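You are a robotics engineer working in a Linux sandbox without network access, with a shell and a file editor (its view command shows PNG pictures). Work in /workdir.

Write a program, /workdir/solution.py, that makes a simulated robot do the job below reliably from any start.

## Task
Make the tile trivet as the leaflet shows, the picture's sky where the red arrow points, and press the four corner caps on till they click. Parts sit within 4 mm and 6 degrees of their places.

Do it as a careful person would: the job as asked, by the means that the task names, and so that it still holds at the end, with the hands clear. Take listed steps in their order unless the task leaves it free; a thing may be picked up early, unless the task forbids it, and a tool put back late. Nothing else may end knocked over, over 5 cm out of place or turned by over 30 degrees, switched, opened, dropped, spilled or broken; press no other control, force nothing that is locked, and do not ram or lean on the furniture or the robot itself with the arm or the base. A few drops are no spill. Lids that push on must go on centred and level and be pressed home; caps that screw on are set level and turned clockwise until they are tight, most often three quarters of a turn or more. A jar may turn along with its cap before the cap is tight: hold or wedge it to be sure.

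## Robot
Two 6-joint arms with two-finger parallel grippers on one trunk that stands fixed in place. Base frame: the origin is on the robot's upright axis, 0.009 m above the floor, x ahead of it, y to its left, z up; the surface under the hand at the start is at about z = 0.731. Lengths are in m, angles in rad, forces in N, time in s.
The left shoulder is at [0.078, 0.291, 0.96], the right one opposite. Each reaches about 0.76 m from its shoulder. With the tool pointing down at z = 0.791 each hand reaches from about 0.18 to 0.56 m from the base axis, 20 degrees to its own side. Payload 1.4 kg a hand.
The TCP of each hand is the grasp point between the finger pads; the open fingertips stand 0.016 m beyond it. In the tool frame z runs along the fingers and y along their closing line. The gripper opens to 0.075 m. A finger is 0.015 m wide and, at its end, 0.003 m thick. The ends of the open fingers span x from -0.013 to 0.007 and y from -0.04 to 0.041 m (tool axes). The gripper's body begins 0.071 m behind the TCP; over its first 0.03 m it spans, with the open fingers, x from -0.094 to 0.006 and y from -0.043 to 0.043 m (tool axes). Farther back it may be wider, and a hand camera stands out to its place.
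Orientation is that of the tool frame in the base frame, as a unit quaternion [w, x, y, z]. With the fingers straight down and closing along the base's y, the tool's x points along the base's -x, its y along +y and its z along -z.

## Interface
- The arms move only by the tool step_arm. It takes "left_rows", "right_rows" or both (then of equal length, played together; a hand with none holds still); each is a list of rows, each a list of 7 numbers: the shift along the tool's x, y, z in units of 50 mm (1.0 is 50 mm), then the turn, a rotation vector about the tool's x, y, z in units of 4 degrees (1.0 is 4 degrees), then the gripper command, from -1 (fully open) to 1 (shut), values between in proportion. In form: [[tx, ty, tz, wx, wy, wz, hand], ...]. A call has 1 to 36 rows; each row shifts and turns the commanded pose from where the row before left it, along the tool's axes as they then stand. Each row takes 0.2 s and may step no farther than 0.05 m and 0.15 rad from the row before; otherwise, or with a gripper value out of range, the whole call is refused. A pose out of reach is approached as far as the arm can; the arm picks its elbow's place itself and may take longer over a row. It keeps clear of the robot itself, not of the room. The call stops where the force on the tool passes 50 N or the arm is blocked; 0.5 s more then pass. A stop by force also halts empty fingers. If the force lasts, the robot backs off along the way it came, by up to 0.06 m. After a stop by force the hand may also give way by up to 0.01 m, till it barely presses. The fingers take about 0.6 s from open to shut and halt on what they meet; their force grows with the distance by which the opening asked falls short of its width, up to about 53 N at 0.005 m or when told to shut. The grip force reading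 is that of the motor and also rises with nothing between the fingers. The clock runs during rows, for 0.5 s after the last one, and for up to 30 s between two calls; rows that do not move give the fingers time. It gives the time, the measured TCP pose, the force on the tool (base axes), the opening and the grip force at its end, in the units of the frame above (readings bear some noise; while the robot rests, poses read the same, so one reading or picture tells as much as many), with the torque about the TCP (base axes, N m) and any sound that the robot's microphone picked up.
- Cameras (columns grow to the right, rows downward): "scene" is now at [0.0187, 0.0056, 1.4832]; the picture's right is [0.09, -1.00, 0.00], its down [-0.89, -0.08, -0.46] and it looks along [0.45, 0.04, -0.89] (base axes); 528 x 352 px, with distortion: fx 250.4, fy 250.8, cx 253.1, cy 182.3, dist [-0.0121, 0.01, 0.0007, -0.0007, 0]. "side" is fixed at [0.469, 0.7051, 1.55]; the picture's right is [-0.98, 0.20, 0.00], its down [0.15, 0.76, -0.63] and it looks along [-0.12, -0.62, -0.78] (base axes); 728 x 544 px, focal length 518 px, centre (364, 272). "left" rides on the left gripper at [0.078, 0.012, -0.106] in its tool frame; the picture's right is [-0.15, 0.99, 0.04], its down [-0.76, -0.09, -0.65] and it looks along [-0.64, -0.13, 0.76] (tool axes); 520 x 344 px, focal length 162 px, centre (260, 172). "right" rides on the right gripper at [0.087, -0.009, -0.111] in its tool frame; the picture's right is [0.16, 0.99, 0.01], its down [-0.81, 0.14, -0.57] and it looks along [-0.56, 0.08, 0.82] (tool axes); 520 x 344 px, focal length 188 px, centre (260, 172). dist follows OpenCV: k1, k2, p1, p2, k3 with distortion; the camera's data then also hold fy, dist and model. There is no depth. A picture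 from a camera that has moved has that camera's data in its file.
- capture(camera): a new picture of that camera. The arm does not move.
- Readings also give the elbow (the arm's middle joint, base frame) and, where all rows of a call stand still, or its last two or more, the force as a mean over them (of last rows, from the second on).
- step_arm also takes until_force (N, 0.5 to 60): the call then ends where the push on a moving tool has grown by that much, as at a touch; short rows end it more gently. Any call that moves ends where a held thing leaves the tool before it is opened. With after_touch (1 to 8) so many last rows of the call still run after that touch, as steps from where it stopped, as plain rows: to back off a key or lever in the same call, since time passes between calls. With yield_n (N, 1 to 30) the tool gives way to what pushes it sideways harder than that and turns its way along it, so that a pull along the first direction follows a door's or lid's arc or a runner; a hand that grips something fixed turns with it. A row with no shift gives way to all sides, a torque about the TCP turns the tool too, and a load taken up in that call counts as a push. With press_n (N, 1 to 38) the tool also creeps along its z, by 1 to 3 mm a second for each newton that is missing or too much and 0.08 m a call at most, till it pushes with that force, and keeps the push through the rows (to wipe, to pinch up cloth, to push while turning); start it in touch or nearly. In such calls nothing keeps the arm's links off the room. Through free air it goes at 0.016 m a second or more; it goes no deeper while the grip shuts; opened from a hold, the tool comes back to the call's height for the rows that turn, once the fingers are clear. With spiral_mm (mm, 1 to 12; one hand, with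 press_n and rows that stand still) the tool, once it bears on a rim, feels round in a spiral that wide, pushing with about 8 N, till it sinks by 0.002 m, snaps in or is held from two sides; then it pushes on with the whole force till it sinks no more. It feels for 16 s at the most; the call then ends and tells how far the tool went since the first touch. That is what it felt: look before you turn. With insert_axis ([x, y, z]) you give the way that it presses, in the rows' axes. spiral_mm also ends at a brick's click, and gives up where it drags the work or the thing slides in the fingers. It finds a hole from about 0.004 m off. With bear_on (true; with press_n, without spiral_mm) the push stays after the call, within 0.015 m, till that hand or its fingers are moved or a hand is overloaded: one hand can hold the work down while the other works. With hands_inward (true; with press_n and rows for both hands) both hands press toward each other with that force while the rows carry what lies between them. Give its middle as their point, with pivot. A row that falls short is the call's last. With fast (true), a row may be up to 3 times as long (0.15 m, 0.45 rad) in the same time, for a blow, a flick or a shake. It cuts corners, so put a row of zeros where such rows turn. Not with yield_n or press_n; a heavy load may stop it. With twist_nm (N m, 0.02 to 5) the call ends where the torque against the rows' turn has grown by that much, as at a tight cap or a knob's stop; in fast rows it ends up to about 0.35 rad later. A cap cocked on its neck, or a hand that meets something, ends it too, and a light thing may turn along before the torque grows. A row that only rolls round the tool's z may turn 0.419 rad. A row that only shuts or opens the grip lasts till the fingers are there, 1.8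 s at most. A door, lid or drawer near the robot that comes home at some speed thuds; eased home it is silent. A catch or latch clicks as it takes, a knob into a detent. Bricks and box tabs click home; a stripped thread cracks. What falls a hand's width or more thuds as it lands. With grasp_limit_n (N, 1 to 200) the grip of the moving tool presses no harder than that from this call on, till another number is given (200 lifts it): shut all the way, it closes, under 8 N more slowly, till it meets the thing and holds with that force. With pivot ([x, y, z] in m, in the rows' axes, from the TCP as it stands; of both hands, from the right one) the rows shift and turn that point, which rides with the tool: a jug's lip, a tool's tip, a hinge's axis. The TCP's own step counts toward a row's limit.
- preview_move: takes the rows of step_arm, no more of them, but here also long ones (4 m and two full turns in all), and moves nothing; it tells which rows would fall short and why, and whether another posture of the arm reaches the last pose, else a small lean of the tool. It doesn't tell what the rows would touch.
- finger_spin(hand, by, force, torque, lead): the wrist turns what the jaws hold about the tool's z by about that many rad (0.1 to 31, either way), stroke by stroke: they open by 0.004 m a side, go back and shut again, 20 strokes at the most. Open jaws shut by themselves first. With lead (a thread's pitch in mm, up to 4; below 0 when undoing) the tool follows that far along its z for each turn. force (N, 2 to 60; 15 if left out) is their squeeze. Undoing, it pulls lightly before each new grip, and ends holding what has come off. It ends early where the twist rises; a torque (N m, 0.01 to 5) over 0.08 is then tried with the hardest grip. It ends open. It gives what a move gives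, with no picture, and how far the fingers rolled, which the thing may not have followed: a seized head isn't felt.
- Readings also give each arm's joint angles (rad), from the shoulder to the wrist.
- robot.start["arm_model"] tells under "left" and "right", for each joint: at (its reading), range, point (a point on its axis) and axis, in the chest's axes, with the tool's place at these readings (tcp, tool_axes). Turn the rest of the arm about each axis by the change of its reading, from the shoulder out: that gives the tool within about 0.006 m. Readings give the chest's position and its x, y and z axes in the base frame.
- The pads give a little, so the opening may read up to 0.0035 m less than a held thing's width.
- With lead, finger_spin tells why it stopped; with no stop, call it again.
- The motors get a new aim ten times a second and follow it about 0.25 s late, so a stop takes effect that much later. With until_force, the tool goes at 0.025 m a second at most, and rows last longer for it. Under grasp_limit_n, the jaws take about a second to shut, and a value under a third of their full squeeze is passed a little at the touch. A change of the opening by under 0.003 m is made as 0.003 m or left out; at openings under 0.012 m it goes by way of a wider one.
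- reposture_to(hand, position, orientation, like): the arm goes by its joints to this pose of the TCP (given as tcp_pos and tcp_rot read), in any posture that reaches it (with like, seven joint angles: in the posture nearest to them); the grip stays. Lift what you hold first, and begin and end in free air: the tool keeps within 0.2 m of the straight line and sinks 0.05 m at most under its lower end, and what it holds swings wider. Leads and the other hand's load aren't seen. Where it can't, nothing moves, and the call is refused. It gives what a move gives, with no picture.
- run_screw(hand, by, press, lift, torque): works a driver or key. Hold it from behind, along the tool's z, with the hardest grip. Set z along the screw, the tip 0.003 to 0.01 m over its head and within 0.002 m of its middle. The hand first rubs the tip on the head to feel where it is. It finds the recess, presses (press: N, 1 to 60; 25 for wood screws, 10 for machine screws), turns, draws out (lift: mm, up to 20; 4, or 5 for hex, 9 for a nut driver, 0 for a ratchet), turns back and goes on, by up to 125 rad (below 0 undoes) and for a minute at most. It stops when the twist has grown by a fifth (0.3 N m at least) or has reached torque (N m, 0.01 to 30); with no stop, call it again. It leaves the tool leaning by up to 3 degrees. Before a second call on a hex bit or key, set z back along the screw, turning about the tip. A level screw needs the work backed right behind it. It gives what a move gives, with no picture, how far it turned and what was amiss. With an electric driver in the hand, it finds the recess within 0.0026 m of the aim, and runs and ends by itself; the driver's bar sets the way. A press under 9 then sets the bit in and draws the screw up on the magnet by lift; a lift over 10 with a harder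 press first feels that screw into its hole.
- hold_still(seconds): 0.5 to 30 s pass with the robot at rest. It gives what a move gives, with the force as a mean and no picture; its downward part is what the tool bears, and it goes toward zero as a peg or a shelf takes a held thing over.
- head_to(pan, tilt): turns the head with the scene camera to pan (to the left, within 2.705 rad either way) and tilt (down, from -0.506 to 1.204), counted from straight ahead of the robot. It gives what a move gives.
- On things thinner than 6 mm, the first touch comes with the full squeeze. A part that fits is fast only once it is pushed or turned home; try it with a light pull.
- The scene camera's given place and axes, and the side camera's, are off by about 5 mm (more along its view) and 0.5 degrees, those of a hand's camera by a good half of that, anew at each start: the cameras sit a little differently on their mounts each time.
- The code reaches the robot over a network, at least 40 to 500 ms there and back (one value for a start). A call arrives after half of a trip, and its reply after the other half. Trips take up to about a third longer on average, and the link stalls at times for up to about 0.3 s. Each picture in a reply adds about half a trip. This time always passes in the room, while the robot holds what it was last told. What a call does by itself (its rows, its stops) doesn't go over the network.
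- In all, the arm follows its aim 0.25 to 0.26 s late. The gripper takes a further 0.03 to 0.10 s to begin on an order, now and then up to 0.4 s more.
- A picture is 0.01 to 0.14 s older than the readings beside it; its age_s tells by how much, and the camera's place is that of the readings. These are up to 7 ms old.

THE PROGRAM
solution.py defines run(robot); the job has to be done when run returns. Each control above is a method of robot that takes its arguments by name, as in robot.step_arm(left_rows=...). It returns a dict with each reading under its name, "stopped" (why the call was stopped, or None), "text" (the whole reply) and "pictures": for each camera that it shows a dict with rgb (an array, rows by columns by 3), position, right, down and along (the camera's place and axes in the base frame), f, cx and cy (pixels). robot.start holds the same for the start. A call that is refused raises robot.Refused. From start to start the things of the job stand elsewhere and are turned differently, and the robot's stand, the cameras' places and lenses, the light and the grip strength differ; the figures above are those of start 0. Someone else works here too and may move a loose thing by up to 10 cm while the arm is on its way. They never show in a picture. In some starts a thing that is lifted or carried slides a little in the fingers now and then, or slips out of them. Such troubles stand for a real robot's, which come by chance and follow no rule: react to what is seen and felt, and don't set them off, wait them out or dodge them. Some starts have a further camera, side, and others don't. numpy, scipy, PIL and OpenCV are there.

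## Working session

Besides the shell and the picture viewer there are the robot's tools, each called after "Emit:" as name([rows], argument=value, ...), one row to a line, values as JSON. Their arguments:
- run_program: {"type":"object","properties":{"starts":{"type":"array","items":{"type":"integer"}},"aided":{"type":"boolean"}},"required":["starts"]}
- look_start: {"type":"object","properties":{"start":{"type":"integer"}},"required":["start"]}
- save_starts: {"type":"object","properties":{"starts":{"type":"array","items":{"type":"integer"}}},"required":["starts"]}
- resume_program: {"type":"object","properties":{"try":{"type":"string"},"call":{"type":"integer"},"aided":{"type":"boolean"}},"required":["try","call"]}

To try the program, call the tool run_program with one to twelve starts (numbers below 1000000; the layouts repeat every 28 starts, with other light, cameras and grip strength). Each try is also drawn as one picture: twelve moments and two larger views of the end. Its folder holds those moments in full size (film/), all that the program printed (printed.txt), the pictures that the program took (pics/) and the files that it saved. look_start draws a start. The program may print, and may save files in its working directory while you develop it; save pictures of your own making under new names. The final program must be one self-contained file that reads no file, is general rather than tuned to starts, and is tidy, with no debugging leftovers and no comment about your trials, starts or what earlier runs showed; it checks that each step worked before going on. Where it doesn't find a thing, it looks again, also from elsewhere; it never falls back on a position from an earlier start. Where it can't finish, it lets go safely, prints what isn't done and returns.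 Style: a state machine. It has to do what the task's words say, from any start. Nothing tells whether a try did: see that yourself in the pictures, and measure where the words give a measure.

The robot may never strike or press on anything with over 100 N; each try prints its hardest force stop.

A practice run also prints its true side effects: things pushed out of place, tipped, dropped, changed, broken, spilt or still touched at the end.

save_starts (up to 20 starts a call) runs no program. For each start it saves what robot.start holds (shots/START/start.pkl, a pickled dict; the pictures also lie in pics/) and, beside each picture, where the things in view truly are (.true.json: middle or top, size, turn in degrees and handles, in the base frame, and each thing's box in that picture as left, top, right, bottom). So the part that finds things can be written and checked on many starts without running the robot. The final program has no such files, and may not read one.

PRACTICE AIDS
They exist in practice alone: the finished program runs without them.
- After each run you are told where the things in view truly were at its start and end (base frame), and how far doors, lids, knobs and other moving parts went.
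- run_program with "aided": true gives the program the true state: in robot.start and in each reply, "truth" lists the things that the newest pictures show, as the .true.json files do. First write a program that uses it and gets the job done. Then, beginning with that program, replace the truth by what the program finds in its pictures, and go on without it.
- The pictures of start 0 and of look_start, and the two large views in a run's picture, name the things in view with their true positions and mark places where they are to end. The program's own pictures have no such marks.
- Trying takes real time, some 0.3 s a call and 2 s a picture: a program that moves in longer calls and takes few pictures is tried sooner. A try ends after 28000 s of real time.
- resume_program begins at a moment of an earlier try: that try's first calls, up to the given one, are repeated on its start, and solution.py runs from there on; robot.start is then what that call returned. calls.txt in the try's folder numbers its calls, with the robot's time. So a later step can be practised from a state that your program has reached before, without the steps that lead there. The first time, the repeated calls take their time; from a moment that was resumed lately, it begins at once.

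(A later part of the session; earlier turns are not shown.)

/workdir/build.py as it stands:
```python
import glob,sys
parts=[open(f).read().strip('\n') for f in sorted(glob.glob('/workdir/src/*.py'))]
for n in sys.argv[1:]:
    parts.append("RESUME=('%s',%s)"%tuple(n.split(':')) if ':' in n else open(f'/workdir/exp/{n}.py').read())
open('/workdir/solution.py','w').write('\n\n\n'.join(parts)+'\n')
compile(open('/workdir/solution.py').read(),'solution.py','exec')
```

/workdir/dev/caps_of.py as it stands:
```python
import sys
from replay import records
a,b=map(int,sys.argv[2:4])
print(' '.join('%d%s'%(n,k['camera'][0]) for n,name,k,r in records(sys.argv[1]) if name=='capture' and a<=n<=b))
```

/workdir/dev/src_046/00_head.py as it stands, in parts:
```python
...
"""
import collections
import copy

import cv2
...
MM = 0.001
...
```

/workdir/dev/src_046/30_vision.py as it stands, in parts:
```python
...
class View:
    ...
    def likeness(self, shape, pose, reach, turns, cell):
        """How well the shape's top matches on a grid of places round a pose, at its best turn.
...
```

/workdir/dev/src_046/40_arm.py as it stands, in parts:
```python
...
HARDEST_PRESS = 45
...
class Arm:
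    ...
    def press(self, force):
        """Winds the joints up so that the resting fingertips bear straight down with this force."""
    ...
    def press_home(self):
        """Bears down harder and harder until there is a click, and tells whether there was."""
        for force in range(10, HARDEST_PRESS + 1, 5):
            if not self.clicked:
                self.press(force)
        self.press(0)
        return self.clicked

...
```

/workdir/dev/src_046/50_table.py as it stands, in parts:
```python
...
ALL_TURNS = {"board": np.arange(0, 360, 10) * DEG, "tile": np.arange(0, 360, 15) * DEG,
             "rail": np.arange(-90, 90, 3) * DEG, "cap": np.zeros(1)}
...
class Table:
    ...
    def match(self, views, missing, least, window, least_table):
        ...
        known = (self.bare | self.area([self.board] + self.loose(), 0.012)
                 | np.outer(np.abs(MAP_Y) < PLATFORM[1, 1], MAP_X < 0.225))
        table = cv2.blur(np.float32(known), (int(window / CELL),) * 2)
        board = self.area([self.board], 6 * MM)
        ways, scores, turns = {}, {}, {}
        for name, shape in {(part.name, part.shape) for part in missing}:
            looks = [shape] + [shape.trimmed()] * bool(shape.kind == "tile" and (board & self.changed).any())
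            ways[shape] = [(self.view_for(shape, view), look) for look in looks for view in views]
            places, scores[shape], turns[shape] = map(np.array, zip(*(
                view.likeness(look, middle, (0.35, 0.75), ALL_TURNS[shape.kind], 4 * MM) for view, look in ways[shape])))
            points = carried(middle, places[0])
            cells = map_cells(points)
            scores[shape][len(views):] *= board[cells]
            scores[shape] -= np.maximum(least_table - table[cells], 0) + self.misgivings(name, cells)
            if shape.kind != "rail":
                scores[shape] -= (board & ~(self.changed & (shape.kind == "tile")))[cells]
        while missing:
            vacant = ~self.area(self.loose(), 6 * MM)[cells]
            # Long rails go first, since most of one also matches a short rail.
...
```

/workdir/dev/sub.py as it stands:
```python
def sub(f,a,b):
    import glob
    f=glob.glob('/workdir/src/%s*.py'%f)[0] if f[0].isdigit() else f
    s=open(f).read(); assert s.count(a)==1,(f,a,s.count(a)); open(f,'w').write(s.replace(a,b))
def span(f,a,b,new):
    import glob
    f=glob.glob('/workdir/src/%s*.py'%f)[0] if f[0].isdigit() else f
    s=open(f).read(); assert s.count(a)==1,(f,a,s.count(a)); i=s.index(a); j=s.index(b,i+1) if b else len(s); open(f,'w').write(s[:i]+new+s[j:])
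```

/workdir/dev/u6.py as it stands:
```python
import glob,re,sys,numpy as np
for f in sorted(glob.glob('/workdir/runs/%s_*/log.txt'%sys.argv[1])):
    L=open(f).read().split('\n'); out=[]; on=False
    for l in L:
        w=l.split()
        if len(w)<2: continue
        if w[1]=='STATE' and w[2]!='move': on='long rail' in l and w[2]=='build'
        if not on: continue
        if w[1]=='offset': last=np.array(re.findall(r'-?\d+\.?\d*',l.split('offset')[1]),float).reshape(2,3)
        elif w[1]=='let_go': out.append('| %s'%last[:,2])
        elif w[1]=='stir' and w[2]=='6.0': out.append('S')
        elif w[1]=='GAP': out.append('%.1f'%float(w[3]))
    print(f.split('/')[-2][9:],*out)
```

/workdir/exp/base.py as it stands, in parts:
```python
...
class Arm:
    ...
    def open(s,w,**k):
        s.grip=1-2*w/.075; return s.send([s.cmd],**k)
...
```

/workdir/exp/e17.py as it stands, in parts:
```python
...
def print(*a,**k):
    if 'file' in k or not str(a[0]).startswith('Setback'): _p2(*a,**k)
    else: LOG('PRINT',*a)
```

```bash
cd /workdir; cat dev/fin.py; ls runs/046_start111 runs/046_start111/film; ls runs/046_start111/pics | wc -l; ls runs/046_start111/pics | sed -n '1,4p;$p'; head -3 runs/046_start111/calls.txt | cut -c1-200; grep -n -B3 -A2 blocked runs/046_start111/calls.txt | cut -c1-170; cat runs/046_start111/printed.txt | cut -c1-100
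```

```text
"""fin.py PREFIX: last hand picture of the trivet, rectified, for each try"""
from t19 import *
def one(run):
    V=views(run); H,T=job(run,99999); c=max(c for c in V if V[c].side!='scene')
    pose,_=V[c].measure(T.board.shape,T.board.pose); u=T.unit
    im=V[c].from_above(pose@shift(z=10*u),np.arange(-135,135,.75)*u,-np.arange(-110,110,.75)*u)[0].clip(0,255).astype(np.uint8)
    cv2.putText(im,run[4:],(4,14),0,.5,(255,255,0),1); return im
from multiprocessing import Pool
ims=Pool(2).map(one,[os.path.basename(r) for r in sorted(glob.glob('/workdir/runs/%s*'%sys.argv[1]))]); ims+=[0*ims[0]]*(-len(ims)%4)
cv2.imwrite('/workdir/v/a.png',np.vstack([np.hstack(ims[i:i+4]) for i in range(0,len(ims),4)])[...,::-1])
runs/046_start111:
calls.txt
film
film.png
pics
printed.txt
solution.py

runs/046_start111/film:
00_0s.png
01_102s.png
02_276s.png
03_553s.png
04_783s.png
05_1014s.png
06_1274s.png
07_1426s.png
08_1603s.png
09_1865s.png
10_2171s.png
11_2316s.png
670
000_left.json
000_left.png
000_right.json
000_right.png
998_right.png
1 2.9 s step_arm
2 3.9 s step_arm
3 6.8 s step_arm
Setback: stopped in row 5 (right hand): the arm was blocked (hand on something outside); the command
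Setback: stopped in row 5 (right hand): the arm was blocked (hand on something outside); the command
Setback: stopped in row 5 (right hand): the arm was blocked (hand on something outside); the command
```

```bash
cd /workdir && cat > dev/fin2.py <<'E'
"""fin2.py PREFIX: last hand picture of the trivet of clean runs, rectified"""
import sys,glob,os,json; sys.path.insert(0,'/workdir')
exec('\n\n'.join(open(f).read() for f in sorted(glob.glob('/workdir/src/*.py'))))
def load(f):
    p=json.load(open(f[:-4]+'.json')); p['rgb']=cv2.imread(f)[...,::-1]; return p
ims=[]
for run in sorted(glob.glob('/workdir/runs/%s*'%sys.argv[1])):
    fs=sorted(glob.glob(run+'/pics/*.png'),key=lambda f:int(os.path.basename(f).split('_')[0]))
    f=[f for f in fs if 'left' in f or 'right' in f][-1]
    im=cv2.imread(f)[:270,60:460]; cv2.putText(im,run.split('start')[1],(4,14),0,.5,(0,255,255),1); ims.append(im)
ims+=[0*ims[0]]*(-len(ims)%4)
cv2.imwrite('/workdir/v/a.png',np.vstack([np.hstack(ims[i:i+4]) for i in range(0,len(ims),4)]))
E
python dev/fin2.py 046; cut -d' ' -f4- runs/046_start111/calls.txt | sort | uniq -c | sort -rn | head
```

```text
   1182 step_arm
    331 capture
      1 head_to
```

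View /workdir/v/a.png

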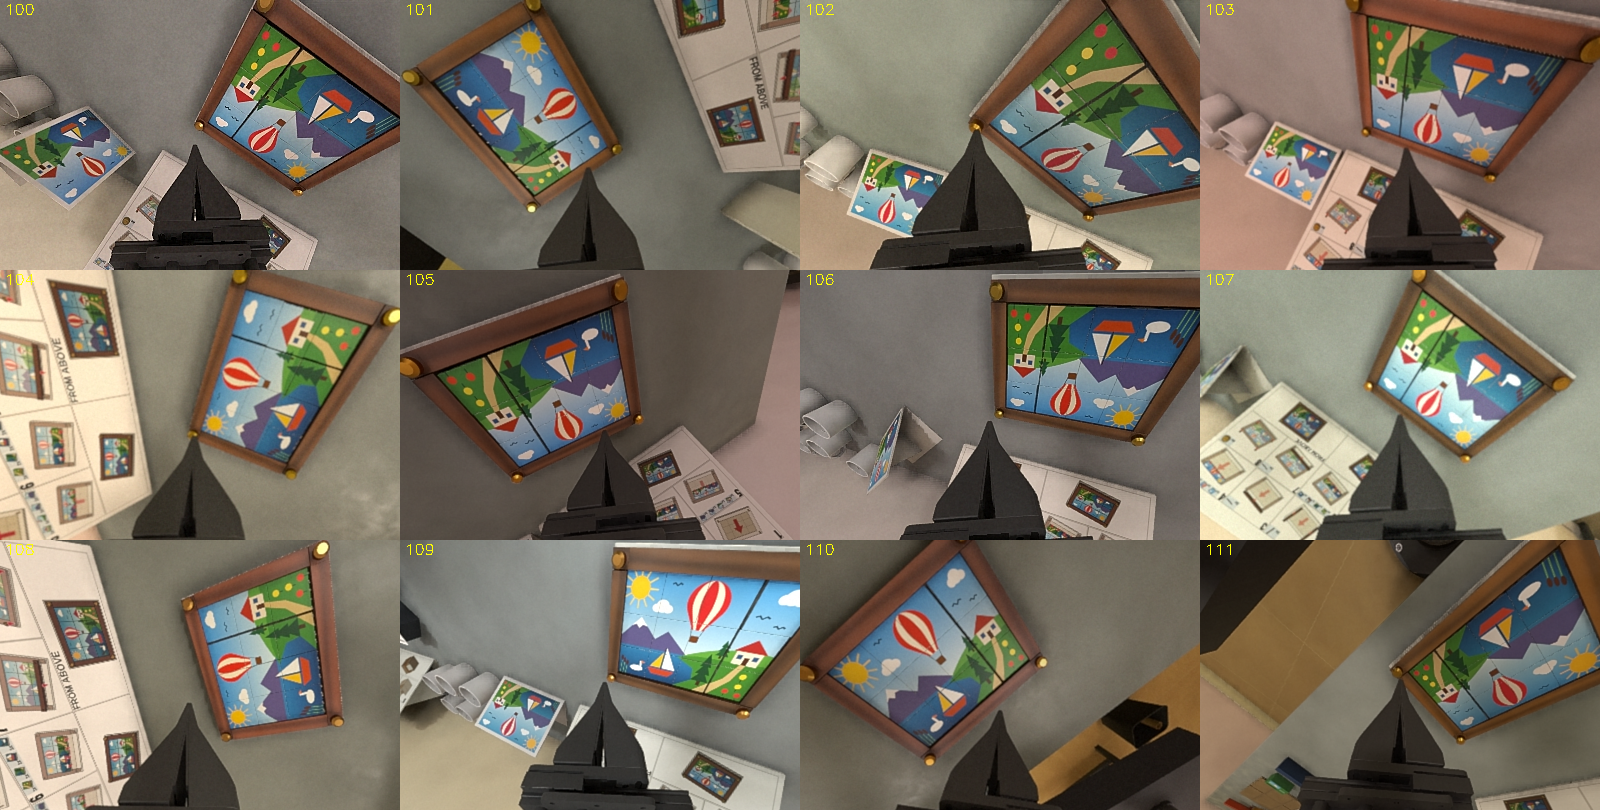

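View /workdir/runs/046_start111/film.png

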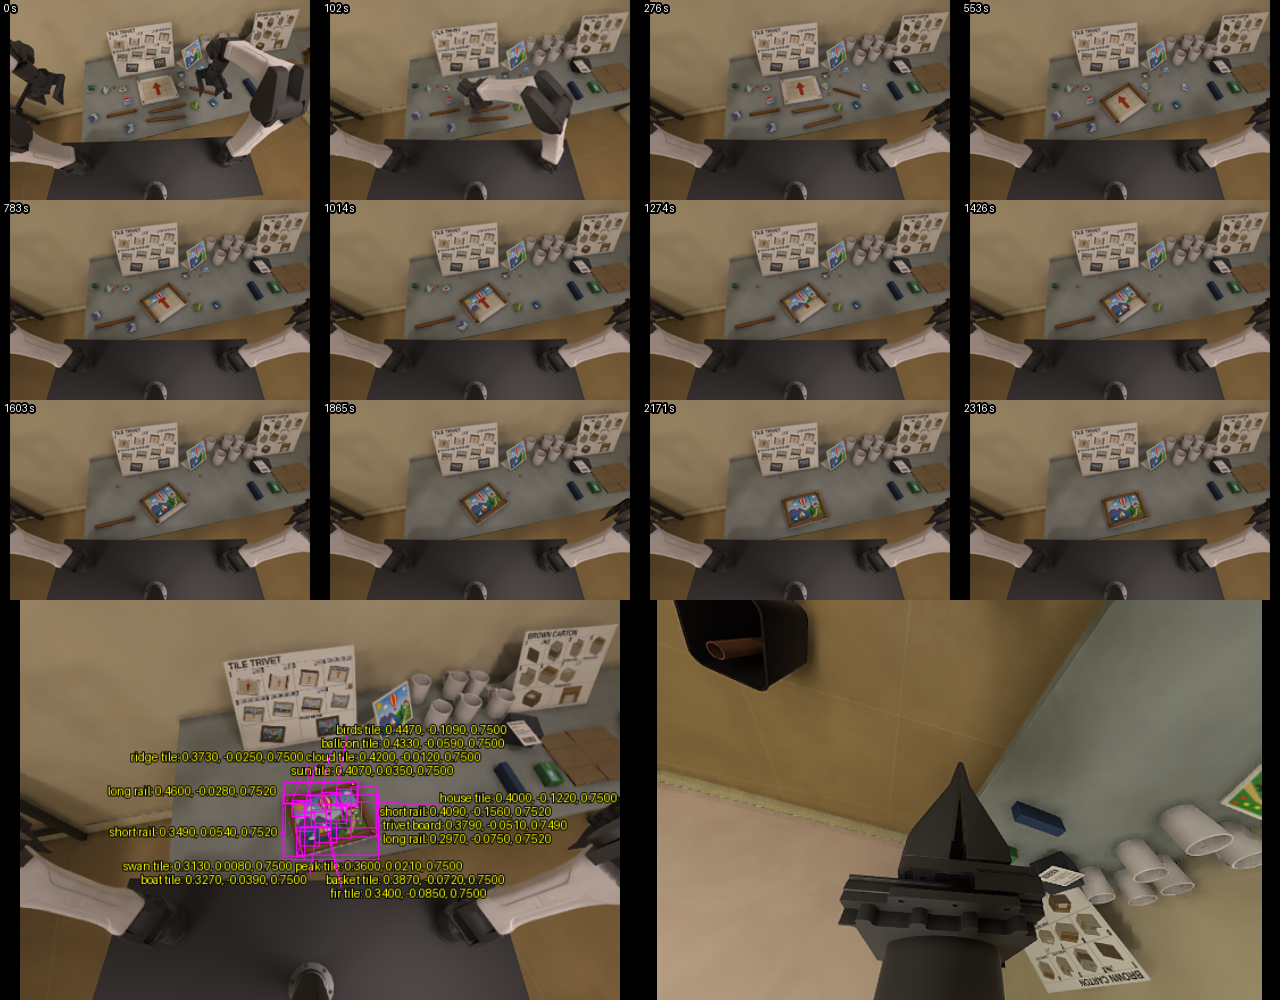

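```bash
cd /workdir && python - <<'E'
import glob,os,json
run='runs/046_start111'
t={int(l.split()[0]):float(l.split()[1]) for l in open(run+'/calls.txt')}
caps=[int(l.split()[0]) for l in open(run+'/calls.txt') if 'capture' in l]
fs=sorted(glob.glob(run+'/pics/*.png'),key=lambda f:int(os.path.basename(f).split('_')[0]))
print(len(caps),len(fs),caps[-3:],fs[-3:])
print(' '.join('%s(%d)'%(os.path.basename(f)[:6].replace('_',''),t[c]) for c,f in zip(caps,fs[-len(caps):]) if t[c]>1660))
E
```

```text
331 335 [1508, 1511, 1514] ['runs/046_start111/pics/1552_right.png', 'runs/046_start111/pics/1555_right.png', 'runs/046_start111/pics/1558_scene.png']
1121l(1663) 1123l(1665) 1125l(1666) 1130l(1671) 1133l(1676) 1135l(1678) 1146s(1697) 1149r(1703) 1151r(1705) 1157r(1712) 1160r(1716) 1162r(1718) 1164r(1720) 1199s(1772) 1203r(1781) 1209r(1789) 1213r(1797) 1215r(1799) 1221r(1806) 1224r(1810) 1227r(1813) 1261s(1864) 1266r(1874) 1271r(1881) 1275r(1889) 1277r(1891) 1281r(1895) 1284r(1900) 1287r(1903) 1289r(1905) 1315s(1947) 1318r(1955) 1331s(1974) 1335r(1982) 1341r(1991) 1345r(1998) 1347r(2000) 1349r(2001) 1357r(2009) 1360r(2014) 1362r(2016) 1364r(2018) 1390r(2055) 1403s(2075) 1408r(2085) 1414r(2095) 1418r(2101) 1420r(2103) 1427r(2110) 1430r(2115) 1433r(2118) 1435r(2119) 1453r(2147) 1468s(2171) 1471l(2179) 1473l(2181) 1479l(2187) 1491s(2209) 1495l(2217) 1501l(2227) 1505l(2238) 1507l(2239) 1512l(2245) 1515l(2249) 1517l(2251) 1538l(2284) 1550s(2303) 1552r(2304) 1555r(2309) 1558s(2315)
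```

```bash
cd /workdir && cat > dev/pp.py <<'E'
"""pp.py RUN n n ... -> v/a.png from pics/"""
import sys,glob,cv2,numpy as np
ims=[]
for n in sys.argv[2:]:
    f=glob.glob('/workdir/runs/%s/pics/%03d_*.png'%(sys.argv[1],int(n)))[0]; im=cv2.imread(f)
    if 'scene' in f: im=im[90:245,150:385]
    im=cv2.resize(im,(400,265),interpolation=cv2.INTER_AREA if 'scene' not in f else cv2.INTER_CUBIC); cv2.putText(im,n,(4,14),0,.5,(0,255,255),1); ims.append(im)
ims+=[0*ims[0]]*(-len(ims)%4)
cv2.imwrite('/workdir/v/a.png',np.vstack([np.hstack(ims[i:i+4]) for i in range(0,len(ims),4)]))
E
python dev/pp.py 046_start111 1261 1289 1315 1318 1331 1364 1390 1403 1435 1453 1468 1538; python - <<'E'
L=[l.split() for l in open('/workdir/runs/046_start111/calls.txt')]
print(' '.join(('C' if l[3]=='capture' else '')+l[1] for l in L if 1903<float(l[1])<1950))
E
```

```text
1904.9 C1905.2 1906.9 1907.8 1909.3 1911.1 1913.0 1914.7 1916.5 1918.3 1920.0 1921.8 1923.5 1925.9 1927.4 1928.8 1931.7 1932.7 1934.4 1935.7 1936.8 1938.0 1939.4 1941.0 1942.1 1945.9 1947.0 C1947.2
```

View /workdir/v/a.png

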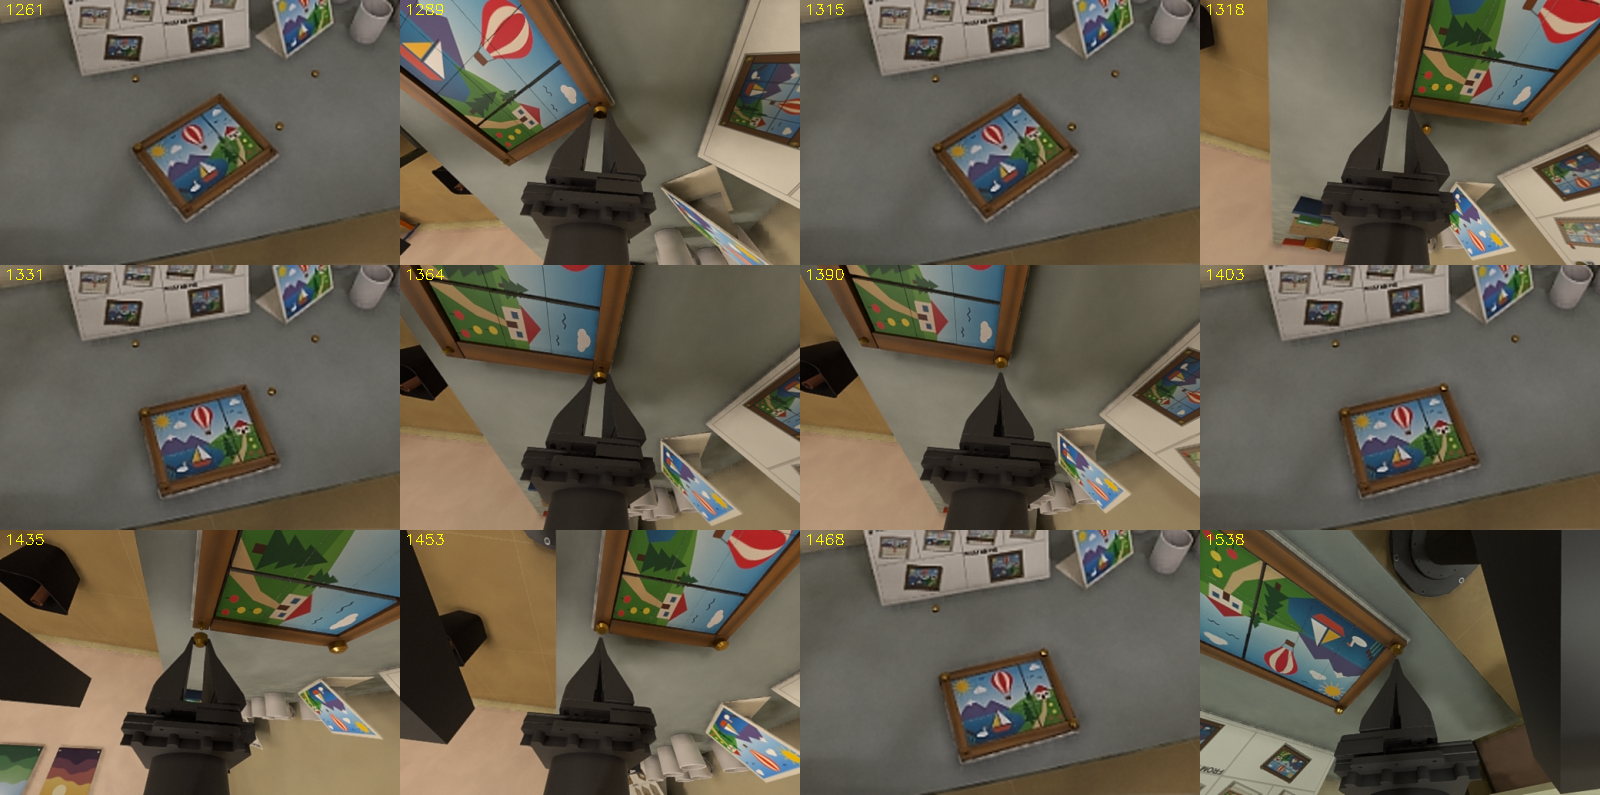

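```bash
cd /workdir && python - <<'E'
import sys; sys.path.insert(0,'dev')
from sub import *
sub('00','import collections\n','import collections\nimport contextlib\n')
sub('40','''        for force in range(10, HARDEST_PRESS + 1, 5):
            if not self.clicked:
                self.press(force)
''','''        with contextlib.suppress(Setback):  # a stop only means that the arm can press no harder
            for force in range(10, HARDEST_PRESS + 1, 5):
                if not self.clicked:
                    self.press(force)
''')
sub('50','''            places, scores[shape], turns[shape] = map(np.array, zip(*(
                view.likeness(look, middle, (0.35, 0.75), ALL_TURNS[shape.kind], 4 * MM) for view, look in ways[shape])))
''','''            matches = [view.likeness(look, middle, (0.35, 0.75), ALL_TURNS[shape.kind], 4 * MM)
                       for view, look in ways[shape]]
            places, scores[shape], turns[shape] = map(np.array, zip(*matches))
''')
E
python build.py rec
```

```text
(no output)
```

Emit:
run_program(starts=[111,107,112,113,114,115])

```text
start 111: the program ran to its end; ended at 1964 s after 1293 calls; force stops 0; side effects: none; picture: runs/047_start111/film.png
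truly, at the start (base frame, m): trivet board middle [0.528, -0.031, 0.749], turned -79.0 degrees; short rail middle [0.36, 0.192, 0.738], turned -79.0 degrees; long rail middle [0.314, -0.075, 0.738], turned -86.0 degrees; short rail middle [0.504, -0.34, 0.738], turned -109.0 degrees; long rail middle [0.381, -0.089, 0.738], turned -78.0 degrees; sun tile middle [0.558, -0.202, 0.736], turned -134.0 degrees; cloud tile middle [0.545, -0.482, 0.736], turned 158.0 degrees; balloon tile middle [0.442, 0.164, 0.736], turned -162.0 degrees; birds tile middle [0.708, -0.374, 0.736], turned -100.0 degrees; peak tile middle [0.333, 0.365, 0.736], turned -140.0 degrees; ridge tile middle [0.261, 0.141, 0.736], turned -166.0 degrees; basket tile middle [0.532, 0.323, 0.736], turned 166.0 degrees; house tile middle [0.54, 0.203, 0.736], turned 100.0 degrees; swan tile middle [0.41, -0.387, 0.736], turned -155.0 degrees; boat tile middle [0.651, -0.213, 0.736], turned 97.0 degrees; fir tile middle [0.554, 0.426, 0.736], turned -177.0 degrees
truly, at the end (base frame, m): trivet board middle [0.427, -0.05, 0.749], turned -55.0 degrees; short rail middle [0.364, 0.04, 0.752], turned -145.0 degrees; long rail middle [0.496, -0.001, 0.752], turned -55.0 degrees; short rail middle [0.49, -0.139, 0.752], turned -145.0 degrees; long rail middle [0.358, -0.099, 0.752], turned -55.0 degrees; sun tile middle [0.425, 0.041, 0.75], turned -55.0 degrees; cloud tile middle [0.453, 0.001, 0.75], turned -55.0 degrees; balloon tile middle [0.481, -0.039, 0.75], turned -55.0 degrees; birds tile middle [0.511, -0.081, 0.75], turned -55.0 degrees; peak tile middle [0.385, 0.013, 0.75], turned -55.0 degrees; ridge tile middle [0.413, -0.027, 0.75], turned -55.0 degrees; basket tile middle [0.441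, -0.067, 0.75], turned -55.0 degrees; house tile middle [0.471, -0.109, 0.75], turned -55.0 degrees; swan tile middle [0.345, -0.015, 0.75], turned -55.0 degrees; boat tile middle [0.373, -0.055, 0.75], turned -55.0 degrees; fir tile middle [0.401, -0.095, 0.75], turned -55.0 degrees

start 107: the program ran to its end; ended at 2483 s after 1476 calls; force stops 0; side effects: none; picture: runs/047_start107/film.png
truly, at the start (base frame, m): trivet board middle [0.561, 0.066, 0.765], turned -91.0 degrees; short rail middle [0.416, 0.119, 0.754], turned -82.0 degrees; long rail middle [0.342, 0.048, 0.754], turned -77.0 degrees; short rail middle [0.453, -0.289, 0.754], turned -72.0 degrees; long rail middle [0.425, 0.345, 0.754], turned -73.0 degrees; sun tile middle [0.591, 0.264, 0.752], turned -97.0 degrees; cloud tile middle [0.439, -0.103, 0.752], turned -50.0 degrees; balloon tile middle [0.358, -0.119, 0.752], turned 106.0 degrees; birds tile middle [0.569, -0.217, 0.752], turned -117.0 degrees; peak tile middle [0.585, 0.364, 0.752], turned 108.0 degrees; ridge tile middle [0.658, -0.156, 0.752], turned -116.0 degrees; basket tile middle [0.502, 0.465, 0.752], turned -154.0 degrees; house tile middle [0.693, -0.304, 0.752], turned 14.0 degrees; swan tile middle [0.566, -0.44, 0.752], turned 80.0 degrees; boat tile middle [0.349, 0.256, 0.752], turned 171.0 degrees; fir tile middle [0.489, 0.364, 0.752], turned 20.0 degrees
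truly, at the end (base frame, m): trivet board middle [0.464, 0.175, 0.765], turned -84.0 degrees; short rail middle [0.453, 0.282, 0.768], turned 6.0 degrees; long rail middle [0.548, 0.184, 0.768], turned -84.0 degrees; short rail middle [0.476, 0.067, 0.768], turned 6.0 degrees; long rail middle [0.381, 0.165, 0.768], turned -84.0 degrees; sun tile middle [0.506, 0.254, 0.766], turned -84.0 degrees; cloud tile middle [0.511, 0.206, 0.766], turned -84.0 degrees; balloon tile middle [0.516, 0.158, 0.766], turned -84.0 degrees; birds tile middle [0.522, 0.107, 0.766], turned -84.0 degrees; peak tile middle [0.458, 0.248, 0.766], turned -84.0 degrees; ridge tile middle [0.463, 0.201, 0.766], turned -84.0 degrees; basket tile middle [0.468, 0.153, 0.766], turned -84.0 degrees; house tile middle [0.474, 0.102, 0.766], turned -84.0 degrees; swan tile middle [0.41, 0.243, 0.766], turned -84.0 degrees; boat tile middle [0.415, 0.195, 0.766], turned -84.0 degrees; fir tile middle [0.421, 0.147, 0.766], turned -84.0 degrees
Setback: the board is not where it was

start 112: the program ran to its end; ended at 1847 s after 1417 calls; force stops 0; side effects: none; picture: runs/047_start112/film.png
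truly, at the start (base frame, m): trivet board middle [0.423, 0.098, 0.748], turned -85.0 degrees; short rail middle [0.273, 0.358, 0.737], turned -58.0 degrees; long rail middle [0.242, 0.01, 0.737], turned -75.0 degrees; short rail middle [0.389, -0.183, 0.737], turned -66.0 degrees; long rail middle [0.276, 0.066, 0.737], turned -75.0 degrees; sun tile middle [0.574, -0.411, 0.736], turned 89.0 degrees; cloud tile middle [0.481, -0.082, 0.736], turned -70.0 degrees; balloon tile middle [0.331, -0.251, 0.736], turned -4.0 degrees; birds tile middle [0.44, 0.265, 0.736], turned 141.0 degrees; peak tile middle [0.487, -0.222, 0.736], turned -78.0 degrees; ridge tile middle [0.558, 0.35, 0.736], turned 174.0 degrees; basket tile middle [0.233, 0.252, 0.736], turned -57.0 degrees; house tile middle [0.542, -0.28, 0.736], turned 170.0 degrees; swan tile middle [0.495, 0.388, 0.736], turned -90.0 degrees; boat tile middle [0.605, -0.133, 0.736], turned 106.0 degrees; fir tile middle [0.375, 0.299, 0.736], turned 11.0 degrees
truly, at the end (base frame, m): trivet board middle [0.423, 0.098, 0.748], turned -85.0 degrees; short rail middle [0.415, 0.198, 0.75], turned 5.0 degrees; long rail middle [0.346, 0.092, 0.75], turned -85.0 degrees; short rail middle [0.432, -0.001, 0.75], turned 5.0 degrees; long rail middle [0.5, 0.105, 0.75], turned -85.0 degrees; sun tile middle [0.463, 0.17, 0.748], turned -85.0 degrees; cloud tile middle [0.467, 0.126, 0.748], turned -85.0 degrees; balloon tile middle [0.471, 0.082, 0.748], turned -85.0 degrees; birds tile middle [0.475, 0.034, 0.748], turned -85.0 degrees; peak tile middle [0.419, 0.166, 0.748], turned -85.0 degrees; ridge tile middle [0.423, 0.122, 0.748], turned -85.0 degrees; basket tile middle [0.426, 0.078, 0.748], turned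 -85.0 degrees; house tile middle [0.43, 0.03, 0.748], turned -85.0 degrees; swan tile middle [0.375, 0.163, 0.748], turned -85.0 degrees; boat tile middle [0.379, 0.118, 0.748], turned -85.0 degrees; fir tile middle [0.382, 0.074, 0.748], turned -85.0 degrees
Setback: the tile 3 of row 1 is not where it was seen
Setback: stopped in row 5 (left hand): the held thing left the tool; the commanded pose is now the measured one
Setback: the cap does not go onto its peg

start 113: the program ran to its end; ended at 1621 s after 1243 calls; force stops 0; side effects: none; picture: runs/047_start113/film.png
truly, at the start (base frame, m): trivet board middle [0.496, 0.086, 0.751], turned -78.0 degrees; short rail middle [0.269, 0.34, 0.74], turned -67.0 degrees; long rail middle [0.282, 0.027, 0.74], turned -74.0 degrees; short rail middle [0.33, -0.24, 0.74], turned -85.0 degrees; long rail middle [0.334, 0.066, 0.74], turned -78.0 degrees; sun tile middle [0.636, 0.458, 0.738], turned -35.0 degrees; cloud tile middle [0.6, -0.375, 0.738], turned 142.0 degrees; balloon tile middle [0.498, 0.404, 0.738], turned 80.0 degrees; birds tile middle [0.675, -0.302, 0.738], turned 26.0 degrees; peak tile middle [0.479, -0.17, 0.738], turned -162.0 degrees; ridge tile middle [0.667, -0.156, 0.738], turned 101.0 degrees; basket tile middle [0.546, 0.513, 0.738], turned 122.0 degrees; house tile middle [0.408, 0.248, 0.738], turned -17.0 degrees; swan tile middle [0.586, -0.157, 0.738], turned 44.0 degrees; boat tile middle [0.348, 0.424, 0.738], turned -1.0 degrees; fir tile middle [0.564, 0.364, 0.738], turned 13.0 degrees
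truly, at the end (base frame, m): trivet board middle [0.475, 0.163, 0.751], turned -108.0 degrees; short rail middle [0.509, 0.267, 0.754], turned -18.0 degrees; long rail middle [0.556, 0.137, 0.754], turned -108.0 degrees; short rail middle [0.443, 0.058, 0.754], turned 163.0 degrees; long rail middle [0.394, 0.188, 0.754], turned -108.0 degrees; sun tile middle [0.546, 0.219, 0.752], turned -108.0 degrees; cloud tile middle [0.531, 0.172, 0.752], turned -108.0 degrees; balloon tile middle [0.517, 0.126, 0.752], turned -108.0 degrees; birds tile middle [0.501, 0.076, 0.752], turned -108.0 degrees; peak tile middle [0.5, 0.234, 0.752], turned -108.0 degrees; ridge tile middle [0.485, 0.187, 0.752], turned -108.0 degrees; basket tile middle [0.47, 0.141, 0.752], turned -108.0 degrees; house tile middle [0.454, 0.091, 0.752], turned -108.0 degrees; swan tile middle [0.453, 0.248, 0.752], turned -108.0 degrees; boat tile middle [0.438, 0.202, 0.752], turned -108.0 degrees; fir tile middle [0.424, 0.155, 0.752], turned -108.0 degrees

start 114: the program ran to its end; ended at 1652 s after 1284 calls; force stops 0; side effects: none; picture: runs/047_start114/film.png
truly, at the start (base frame, m): trivet board middle [0.531, -0.01, 0.763], turned -81.0 degrees; short rail middle [0.333, 0.265, 0.752], turned -75.0 degrees; long rail middle [0.272, 0.073, 0.752], turned -86.0 degrees; short rail middle [0.345, -0.346, 0.752], turned 107.0 degrees; long rail middle [0.348, -0.029, 0.752], turned -83.0 degrees; sun tile middle [0.573, -0.174, 0.75], turned -177.0 degrees; cloud tile middle [0.635, -0.401, 0.75], turned 92.0 degrees; balloon tile middle [0.498, 0.16, 0.75], turned 87.0 degrees; birds tile middle [0.452, 0.244, 0.75], turned -10.0 degrees; peak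 tile middle [0.601, 0.188, 0.75], turned -51.0 degrees; ridge tile middle [0.549, 0.274, 0.75], turned 180.0 degrees; basket tile middle [0.512, -0.263, 0.75], turned 57.0 degrees; house tile middle [0.467, -0.193, 0.75], turned 1.0 degrees; swan tile middle [0.598, -0.294, 0.75], turned -70.0 degrees; boat tile middle [0.664, 0.362, 0.75], turned -147.0 degrees; fir tile middle [0.508, -0.405, 0.75], turned 86.0 degrees
truly, at the end (base frame, m): trivet board middle [0.409, -0.098, 0.763], turned -88.0 degrees; short rail middle [0.414, -0.208, 0.766], turned 2.0 degrees; long rail middle [0.495, -0.095, 0.766], turned -88.0 degrees; short rail middle [0.406, 0.013, 0.766], turned -178.0 degrees; long rail middle [0.324, -0.101, 0.766], turned -88.0 degrees; sun tile middle [0.458, -0.02, 0.764], turned -88.0 degrees; cloud tile middle [0.46, -0.069, 0.764], turned -88.0 degrees; balloon tile middle [0.461, -0.119, 0.764], turned -88.0 degrees; birds tile middle [0.463, -0.171, 0.764], turned -88.0 degrees; peak tile middle [0.409, -0.022, 0.764], turned -88.0 degrees; ridge tile middle [0.41, -0.071, 0.764], turned -88.0 degrees; basket tile middle [0.412, -0.12, 0.764], turned -88.0 degrees; house tile middle [0.414, -0.173, 0.764], turned -88.0 degrees; swan tile middle [0.359, -0.023, 0.764], turned -88.0 degrees; boat tile middle [0.361, -0.073, 0.764], turned -88.0 degrees; fir tile middle [0.363, -0.122, 0.764], turned -88.0 degrees

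start 115: the program ran to its end; ended at 1986 s after 1366 calls; force stops 0; side effects: none; picture: runs/047_start115/film.png
truly, at the start (base frame, m): trivet board middle [0.524, 0.058, 0.748], turned -51.0 degrees; short rail middle [0.361, -0.172, 0.738], turned 125.0 degrees; long rail middle [0.281, 0.202, 0.738], turned 123.0 degrees; short rail middle [0.617, -0.265, 0.738], turned -45.0 degrees; long rail middle [0.357, -0.074, 0.738], turned -52.0 degrees; sun tile middle [0.226, 0.138, 0.736], turned -135.0 degrees; cloud tile middle [0.546, -0.354, 0.736], turned 158.0 degrees; balloon tile middle [0.738, -0.308, 0.736], turned 141.0 degrees; birds tile middle [0.628, -0.407, 0.736], turned -78.0 degrees; peak tile middle [0.369, 0.208, 0.736], turned -154.0 degrees; ridge tile middle [0.651, -0.217, 0.736], turned 91.0 degrees; basket tile middle [0.326, 0.372, 0.736], turned -104.0 degrees; house tile middle [0.405, 0.416, 0.736], turned -3.0 degrees; swan tile middle [0.488, 0.343, 0.736], turned 74.0 degrees; boat tile middle [0.775, -0.205, 0.736], turned -67.0 degrees; fir tile middle [0.315, 0.295, 0.736], turned -115.0 degrees
truly, at the end (base frame, m): trivet board middle [0.447, 0.121, 0.748], turned -70.0 degrees; short rail middle [0.412, 0.218, 0.751], turned -160.0 degrees; long rail middle [0.372, 0.094, 0.751], turned 110.0 degrees; short rail middle [0.482, 0.025, 0.751], turned 20.0 degrees; long rail middle [0.522, 0.148, 0.751], turned -70.0 degrees; sun tile middle [0.468, 0.203, 0.749], turned -70.0 degrees; cloud tile middle [0.483, 0.16, 0.749], turned -70.0 degrees; balloon tile middle [0.499, 0.117, 0.749], turned -70.0 degrees; birds tile middle [0.515, 0.072, 0.749], turned -70.0 degrees; peak tile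 middle [0.425, 0.188, 0.749], turned -70.0 degrees; ridge tile middle [0.44, 0.145, 0.749], turned -70.0 degrees; basket tile middle [0.456, 0.102, 0.749], turned -70.0 degrees; house tile middle [0.472, 0.056, 0.749], turned -70.0 degrees; swan tile middle [0.382, 0.172, 0.749], turned -70.0 degrees; boat tile middle [0.397, 0.129, 0.749], turned -70.0 degrees; fir tile middle [0.413, 0.086, 0.749], turned -70.0 degrees
Setback: the hand does not get over the short rail
Setback: the tile 1 of row 1 is not where it was seen
```

```bash
cd /workdir && ./sb 047 | cut -c1-200; python dev/u6.py 047 | sed 's/  */ /g'; ./lg 047_start111 0 9999 '!!' | cut -c1-130; n=$(./lg 047_start111 0 9999 'blocked' | head -1 | cut -d' ' -f1); [ -n "$n" ] && ./lg 047_start111 $((n-8)) $((n+22)) 'press |grip|!!' | cut -c1-110
```

```text
== 047_start107 snaps 4: 1174 board is not where it was;
== 047_start111 snaps 4: 
== 047_start112 snaps 4: 401 t3r1 notthere;438 SLIP;1355 cap does not go onto its peg;
== 047_start113 snaps 4: 
== 047_start114 snaps 4: 
== 047_start115 snaps 4: 203 notover short rail;350 t1r1 notthere;
107 | [-1.2 -2.4] -1.3 | [5.1 3.2] 0.2
111 | [-3.4 -0.9] -1.5 | [3.7 3.8] -0.2
112 | [-1.4 0.7] -1.0 | [3. 3.8] -0.2
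113 | [-1.7 -1.1] -1.6 | [0.3 1.7] -0.1
114 S | [7.1 4.4] -1.0 | [1.8 0.7] 0.8
115 | [-2.5 -0.4] -0.3 | [1.9 1.6] -0.2
1116 !! None ['heard: snap']
1151 !! stopped in row 5 (right hand): the arm was blocked (hand on something outside); the commanded pose is now the measured one
1171 !! None ['heard: snap']
1223 !! None ['heard: snap']
1279 !! None ['heard: snap']
1143 press 4 [0.1 -0.9 -5.8] [0 -0.3 0] [1 1.2 6] 14.9 False
1144 press 10 [-2.3 0.1 -2.4] [0.5 -0.1 0.1] [-2.5 -0.6 11.2] 14.9 False
1145 press 15 [-0.4 0 -1.3] [-0.1 -0.1 0] [-0.2 -0.2 16.6] 14.9 False
1146 press 20 [-1.5 -0.4 -5.1] [0.2 -0.1 -0.1] [0.7 0 19.7] 14.7 False
1147 press 25 [-1.4 -0.5 -3.4] [0.5 -0.2 0.2] [2.4 1.7 25.4] 14.6 False
1148 press 30 [-1.6 -0.9 -6.5] [0.6 -0.3 0.2] [1.3 0 28.3] 14.6 False
1149 press 35 [-0.8 0.5 -1.6] [0.1 -0.1 0] [0.9 0.2 33.9] 14.6 False
1150 press 40 [-0.8 0.1 -2] [0.2 -0.2 0] [-1.8 -0.4 40.1] 14.6 False
1151 !! stopped in row 5 (right hand): the arm was blocked (hand on something outside); the commanded pose is 
1152 press 0 [0.7 -1.1 -0.2] [0 -0.5 0] [-3.4 -1.7 2.6] 14.6 False
1153 grip 20.6 20.6 [1.7 0.1 -0.1]
1165 press 10 [-4.1 -3.3 -9.2] [1 -0.9 0.2] [1 -0.4 10.1] 0.0 False
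1166 press 15 [-0.7 -0.1 -1.7] [0.4 -0.1 0] [1 -0.8 14.5] 0.0 False
1167 press 20 [-1.1 -0.6 -2] [0.1 -0.1 0.3] [0.3 1.3 18.8] 0.0 False
1168 press 25 [-1.9 -0.4 -3] [0.6 -0.1 -0.1] [-0.4 0.5 24.6] 0.0 False
1169 press 30 [-1.7 -0.5 -6.1] [0.6 -0.1 0.1] [0.3 0.1 28.9] 0.0 False
1170 press 35 [-0.2 -0.1 -2] [0 0 0] [-1.3 0.2 35.1] 0.0 False
1171 !! None ['heard: snap']
1171 press 40 [-0.1 -0.4 -1.5] [0.2 -0.2 0] [-2.3 -0.6 39] 0.0 True
1172 press 0 [7.5 5 19.5] [-2.3 1.5 0] [1 -0.6 1.1] 0.0 True
```

```bash
cd /workdir && ./lg 047_start107 1160 1182 'STATE|board|PRINT|grip|press' | cut -c1-110 | head -24; echo; ./lg 047_start112 1150 1417 'STATE move [0-9]|press 4 |PRINT|TOP|snap' | cut -c1-80 | awk '{printf "%s; ", ($2=="press")? $1 : $0}'; echo; ./lg 047_start112 1180 1355 | grep -A1 'press 4 ' | grep offset | awk '{printf "%s %s %s]; ",$3,$4,$5}'; echo; cd dev; python caps_of.py 047_start112 1180 1400
```

```text
1161 fit board [-0.4 -1.2 0 0 0 0.3] 0.72
1161 STATE plan cap t=1958 real=2161
1161 STATE build cap t=1958 real=2165
1161 STATE move 0.0 left cap [362 378] 0 -> [535.2 289.2] -64 tilt -0.0
1169 grip 0.0 14.7 [1 0.6 0.2]
1173 press_cap
1174 fit board [1.7 -0.8 2.8 0.2 0.2 0.2] 0.48
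1174 search board [-2 2 0] 0.56
1174 fit board [1.6 -1.9 3.7 0.1 0.3 -0.3] 0.5
1174 search board [-4 0 0] 0.57
1174 fit board [0.6 -0.6 1.9 0 0 0] 0.45
1174 PRINT Setback: the board is not where it was
1174 STATE recover cap t=1980 real=2188
1181 grip 34.7 34.8 [-1.1 -0.5 -2.2]
1182 STATE survey cap t=1995 real=2205

1152; 1156 !! None ['heard: snap']; 1162 STATE move 0.0 left cap [542 258] 0 -> [349.4 -5.7] -85 tilt -0.0; 1179; 1183 !! None ['heard: snap']; 1189 STATE move 5.03 left cap [609 62] 0 -> [333.5 191.9] 95 tilt -30.0; 1207; 1212; 1217; 1225; 1234; 1242; 1248; 1254; 1265; 1272; 1277; 1284; 1304; 1311; 1315; 1322; 1333; 1341; 1347; 1353; 1355 PRINT Setback: the cap does not go onto its peg; 1377 TOP [0 0 1] [281.1 177.3 733.5]; 1377 STATE move 0.0 left cap [281.1 177.3] -90 -> [333.8 192.1] -86 tilt -0.0; 1399; 1403 !! None ['heard: snap']; 
[-0.4 -0.4 8.1]; [-1.3 0 8.3]; [0.8 -0.3 8.1]; [-1.4 -0.2 8.1]; [-0.4 1.4 7.9]; [0.7 -0.6 7.9]; [2 1.2 7.9]; [-0.2 -5.1 7.9]; [1.6 -3.3 7.4]; [0.9 1.3 7.4]; [-2.9 -4.1 7.6]; [-4.4 0.2 7.7]; [2.8 -1.8 8]; [-3.7 1.4 8.4]; [-3.9 1.7 8.3]; [-1.2 3.8 8]; [-1.3 -4.4 8.1]; [3.1 -0.6 7.8]; [1.6 3.3 8]; [-4.2 -3 8.4]; 
1189s 1192l 1194l 1199l 1202l 1205l 1228l 1230l 1257l 1259l 1287l 1290l 1292l 1295l 1298l 1325l 1328l 1367s 1371l 1376l 1380l 1382l 1384l 1388l 1391l 1393l
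```

```bash
cd /workdir && python build.py && grep -c -E 'LOG|truth|pickle|practice' solution.py; wc -l solution.py; python -c "import ast;ast.parse(open('solution.py').read())"; python -m pyflakes solution.py 2>/dev/null; head -60 solution.py; ls
```

```text
0
2261 solution.py
"""Builds the tile trivet with a two-armed robot.

The scene camera finds the parts; the hand cameras measure them closely and, by looking at
the board, also tell how far the arms truly are from their readings. A state machine
(class Job) works through the leaflet's steps and checks each one before the next.

Poses are 4x4 matrices in the base frame; most helpers take whole stacks of them.
"""
import collections
import contextlib
import copy

import cv2
import numpy as np
from scipy import ndimage
from scipy.optimize import least_squares, linprog
from scipy.spatial.transform import Rotation

MM = 0.001
DEG = np.pi / 180
X, Y, Z = 0, 1, 2
UP = np.array([0.0, 0.0, 1.0])


class Setback(Exception):
    """A step did not work out; the job lets go, looks again and retries."""


# ---------------------------------------------------------------- geometry

def shift(x=0.0, y=0.0, z=0.0):
    place = np.stack(np.broadcast_arrays(x, y, z), -1)
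    pose = np.tile(np.eye(4), place.shape[:-1] + (1, 1))
    pose[..., :3, 3] = place
    return pose


def spin(axis, angle):
    pose = np.tile(np.eye(4), np.shape(angle) + (1, 1))
    i, j = (axis + 1) % 3, (axis + 2) % 3
    pose[..., i, i] = pose[..., j, j] = np.cos(angle)
    pose[..., j, i] = np.sin(angle)
    pose[..., i, j] = -np.sin(angle)
    return pose


def level(x, y, z, yaw):
    return shift(x, y, z) @ spin(Z, yaw)


def raised(pose, height):
    return shift(z=height) @ pose


def inverse(pose):
    return np.linalg.inv(pose)


def origin(pose):
    return pose[..., :3, 3]
build.py
cs
dev
exp
lg
pics
runs
sb
shots
sm
solution.py
src
start0
v
```

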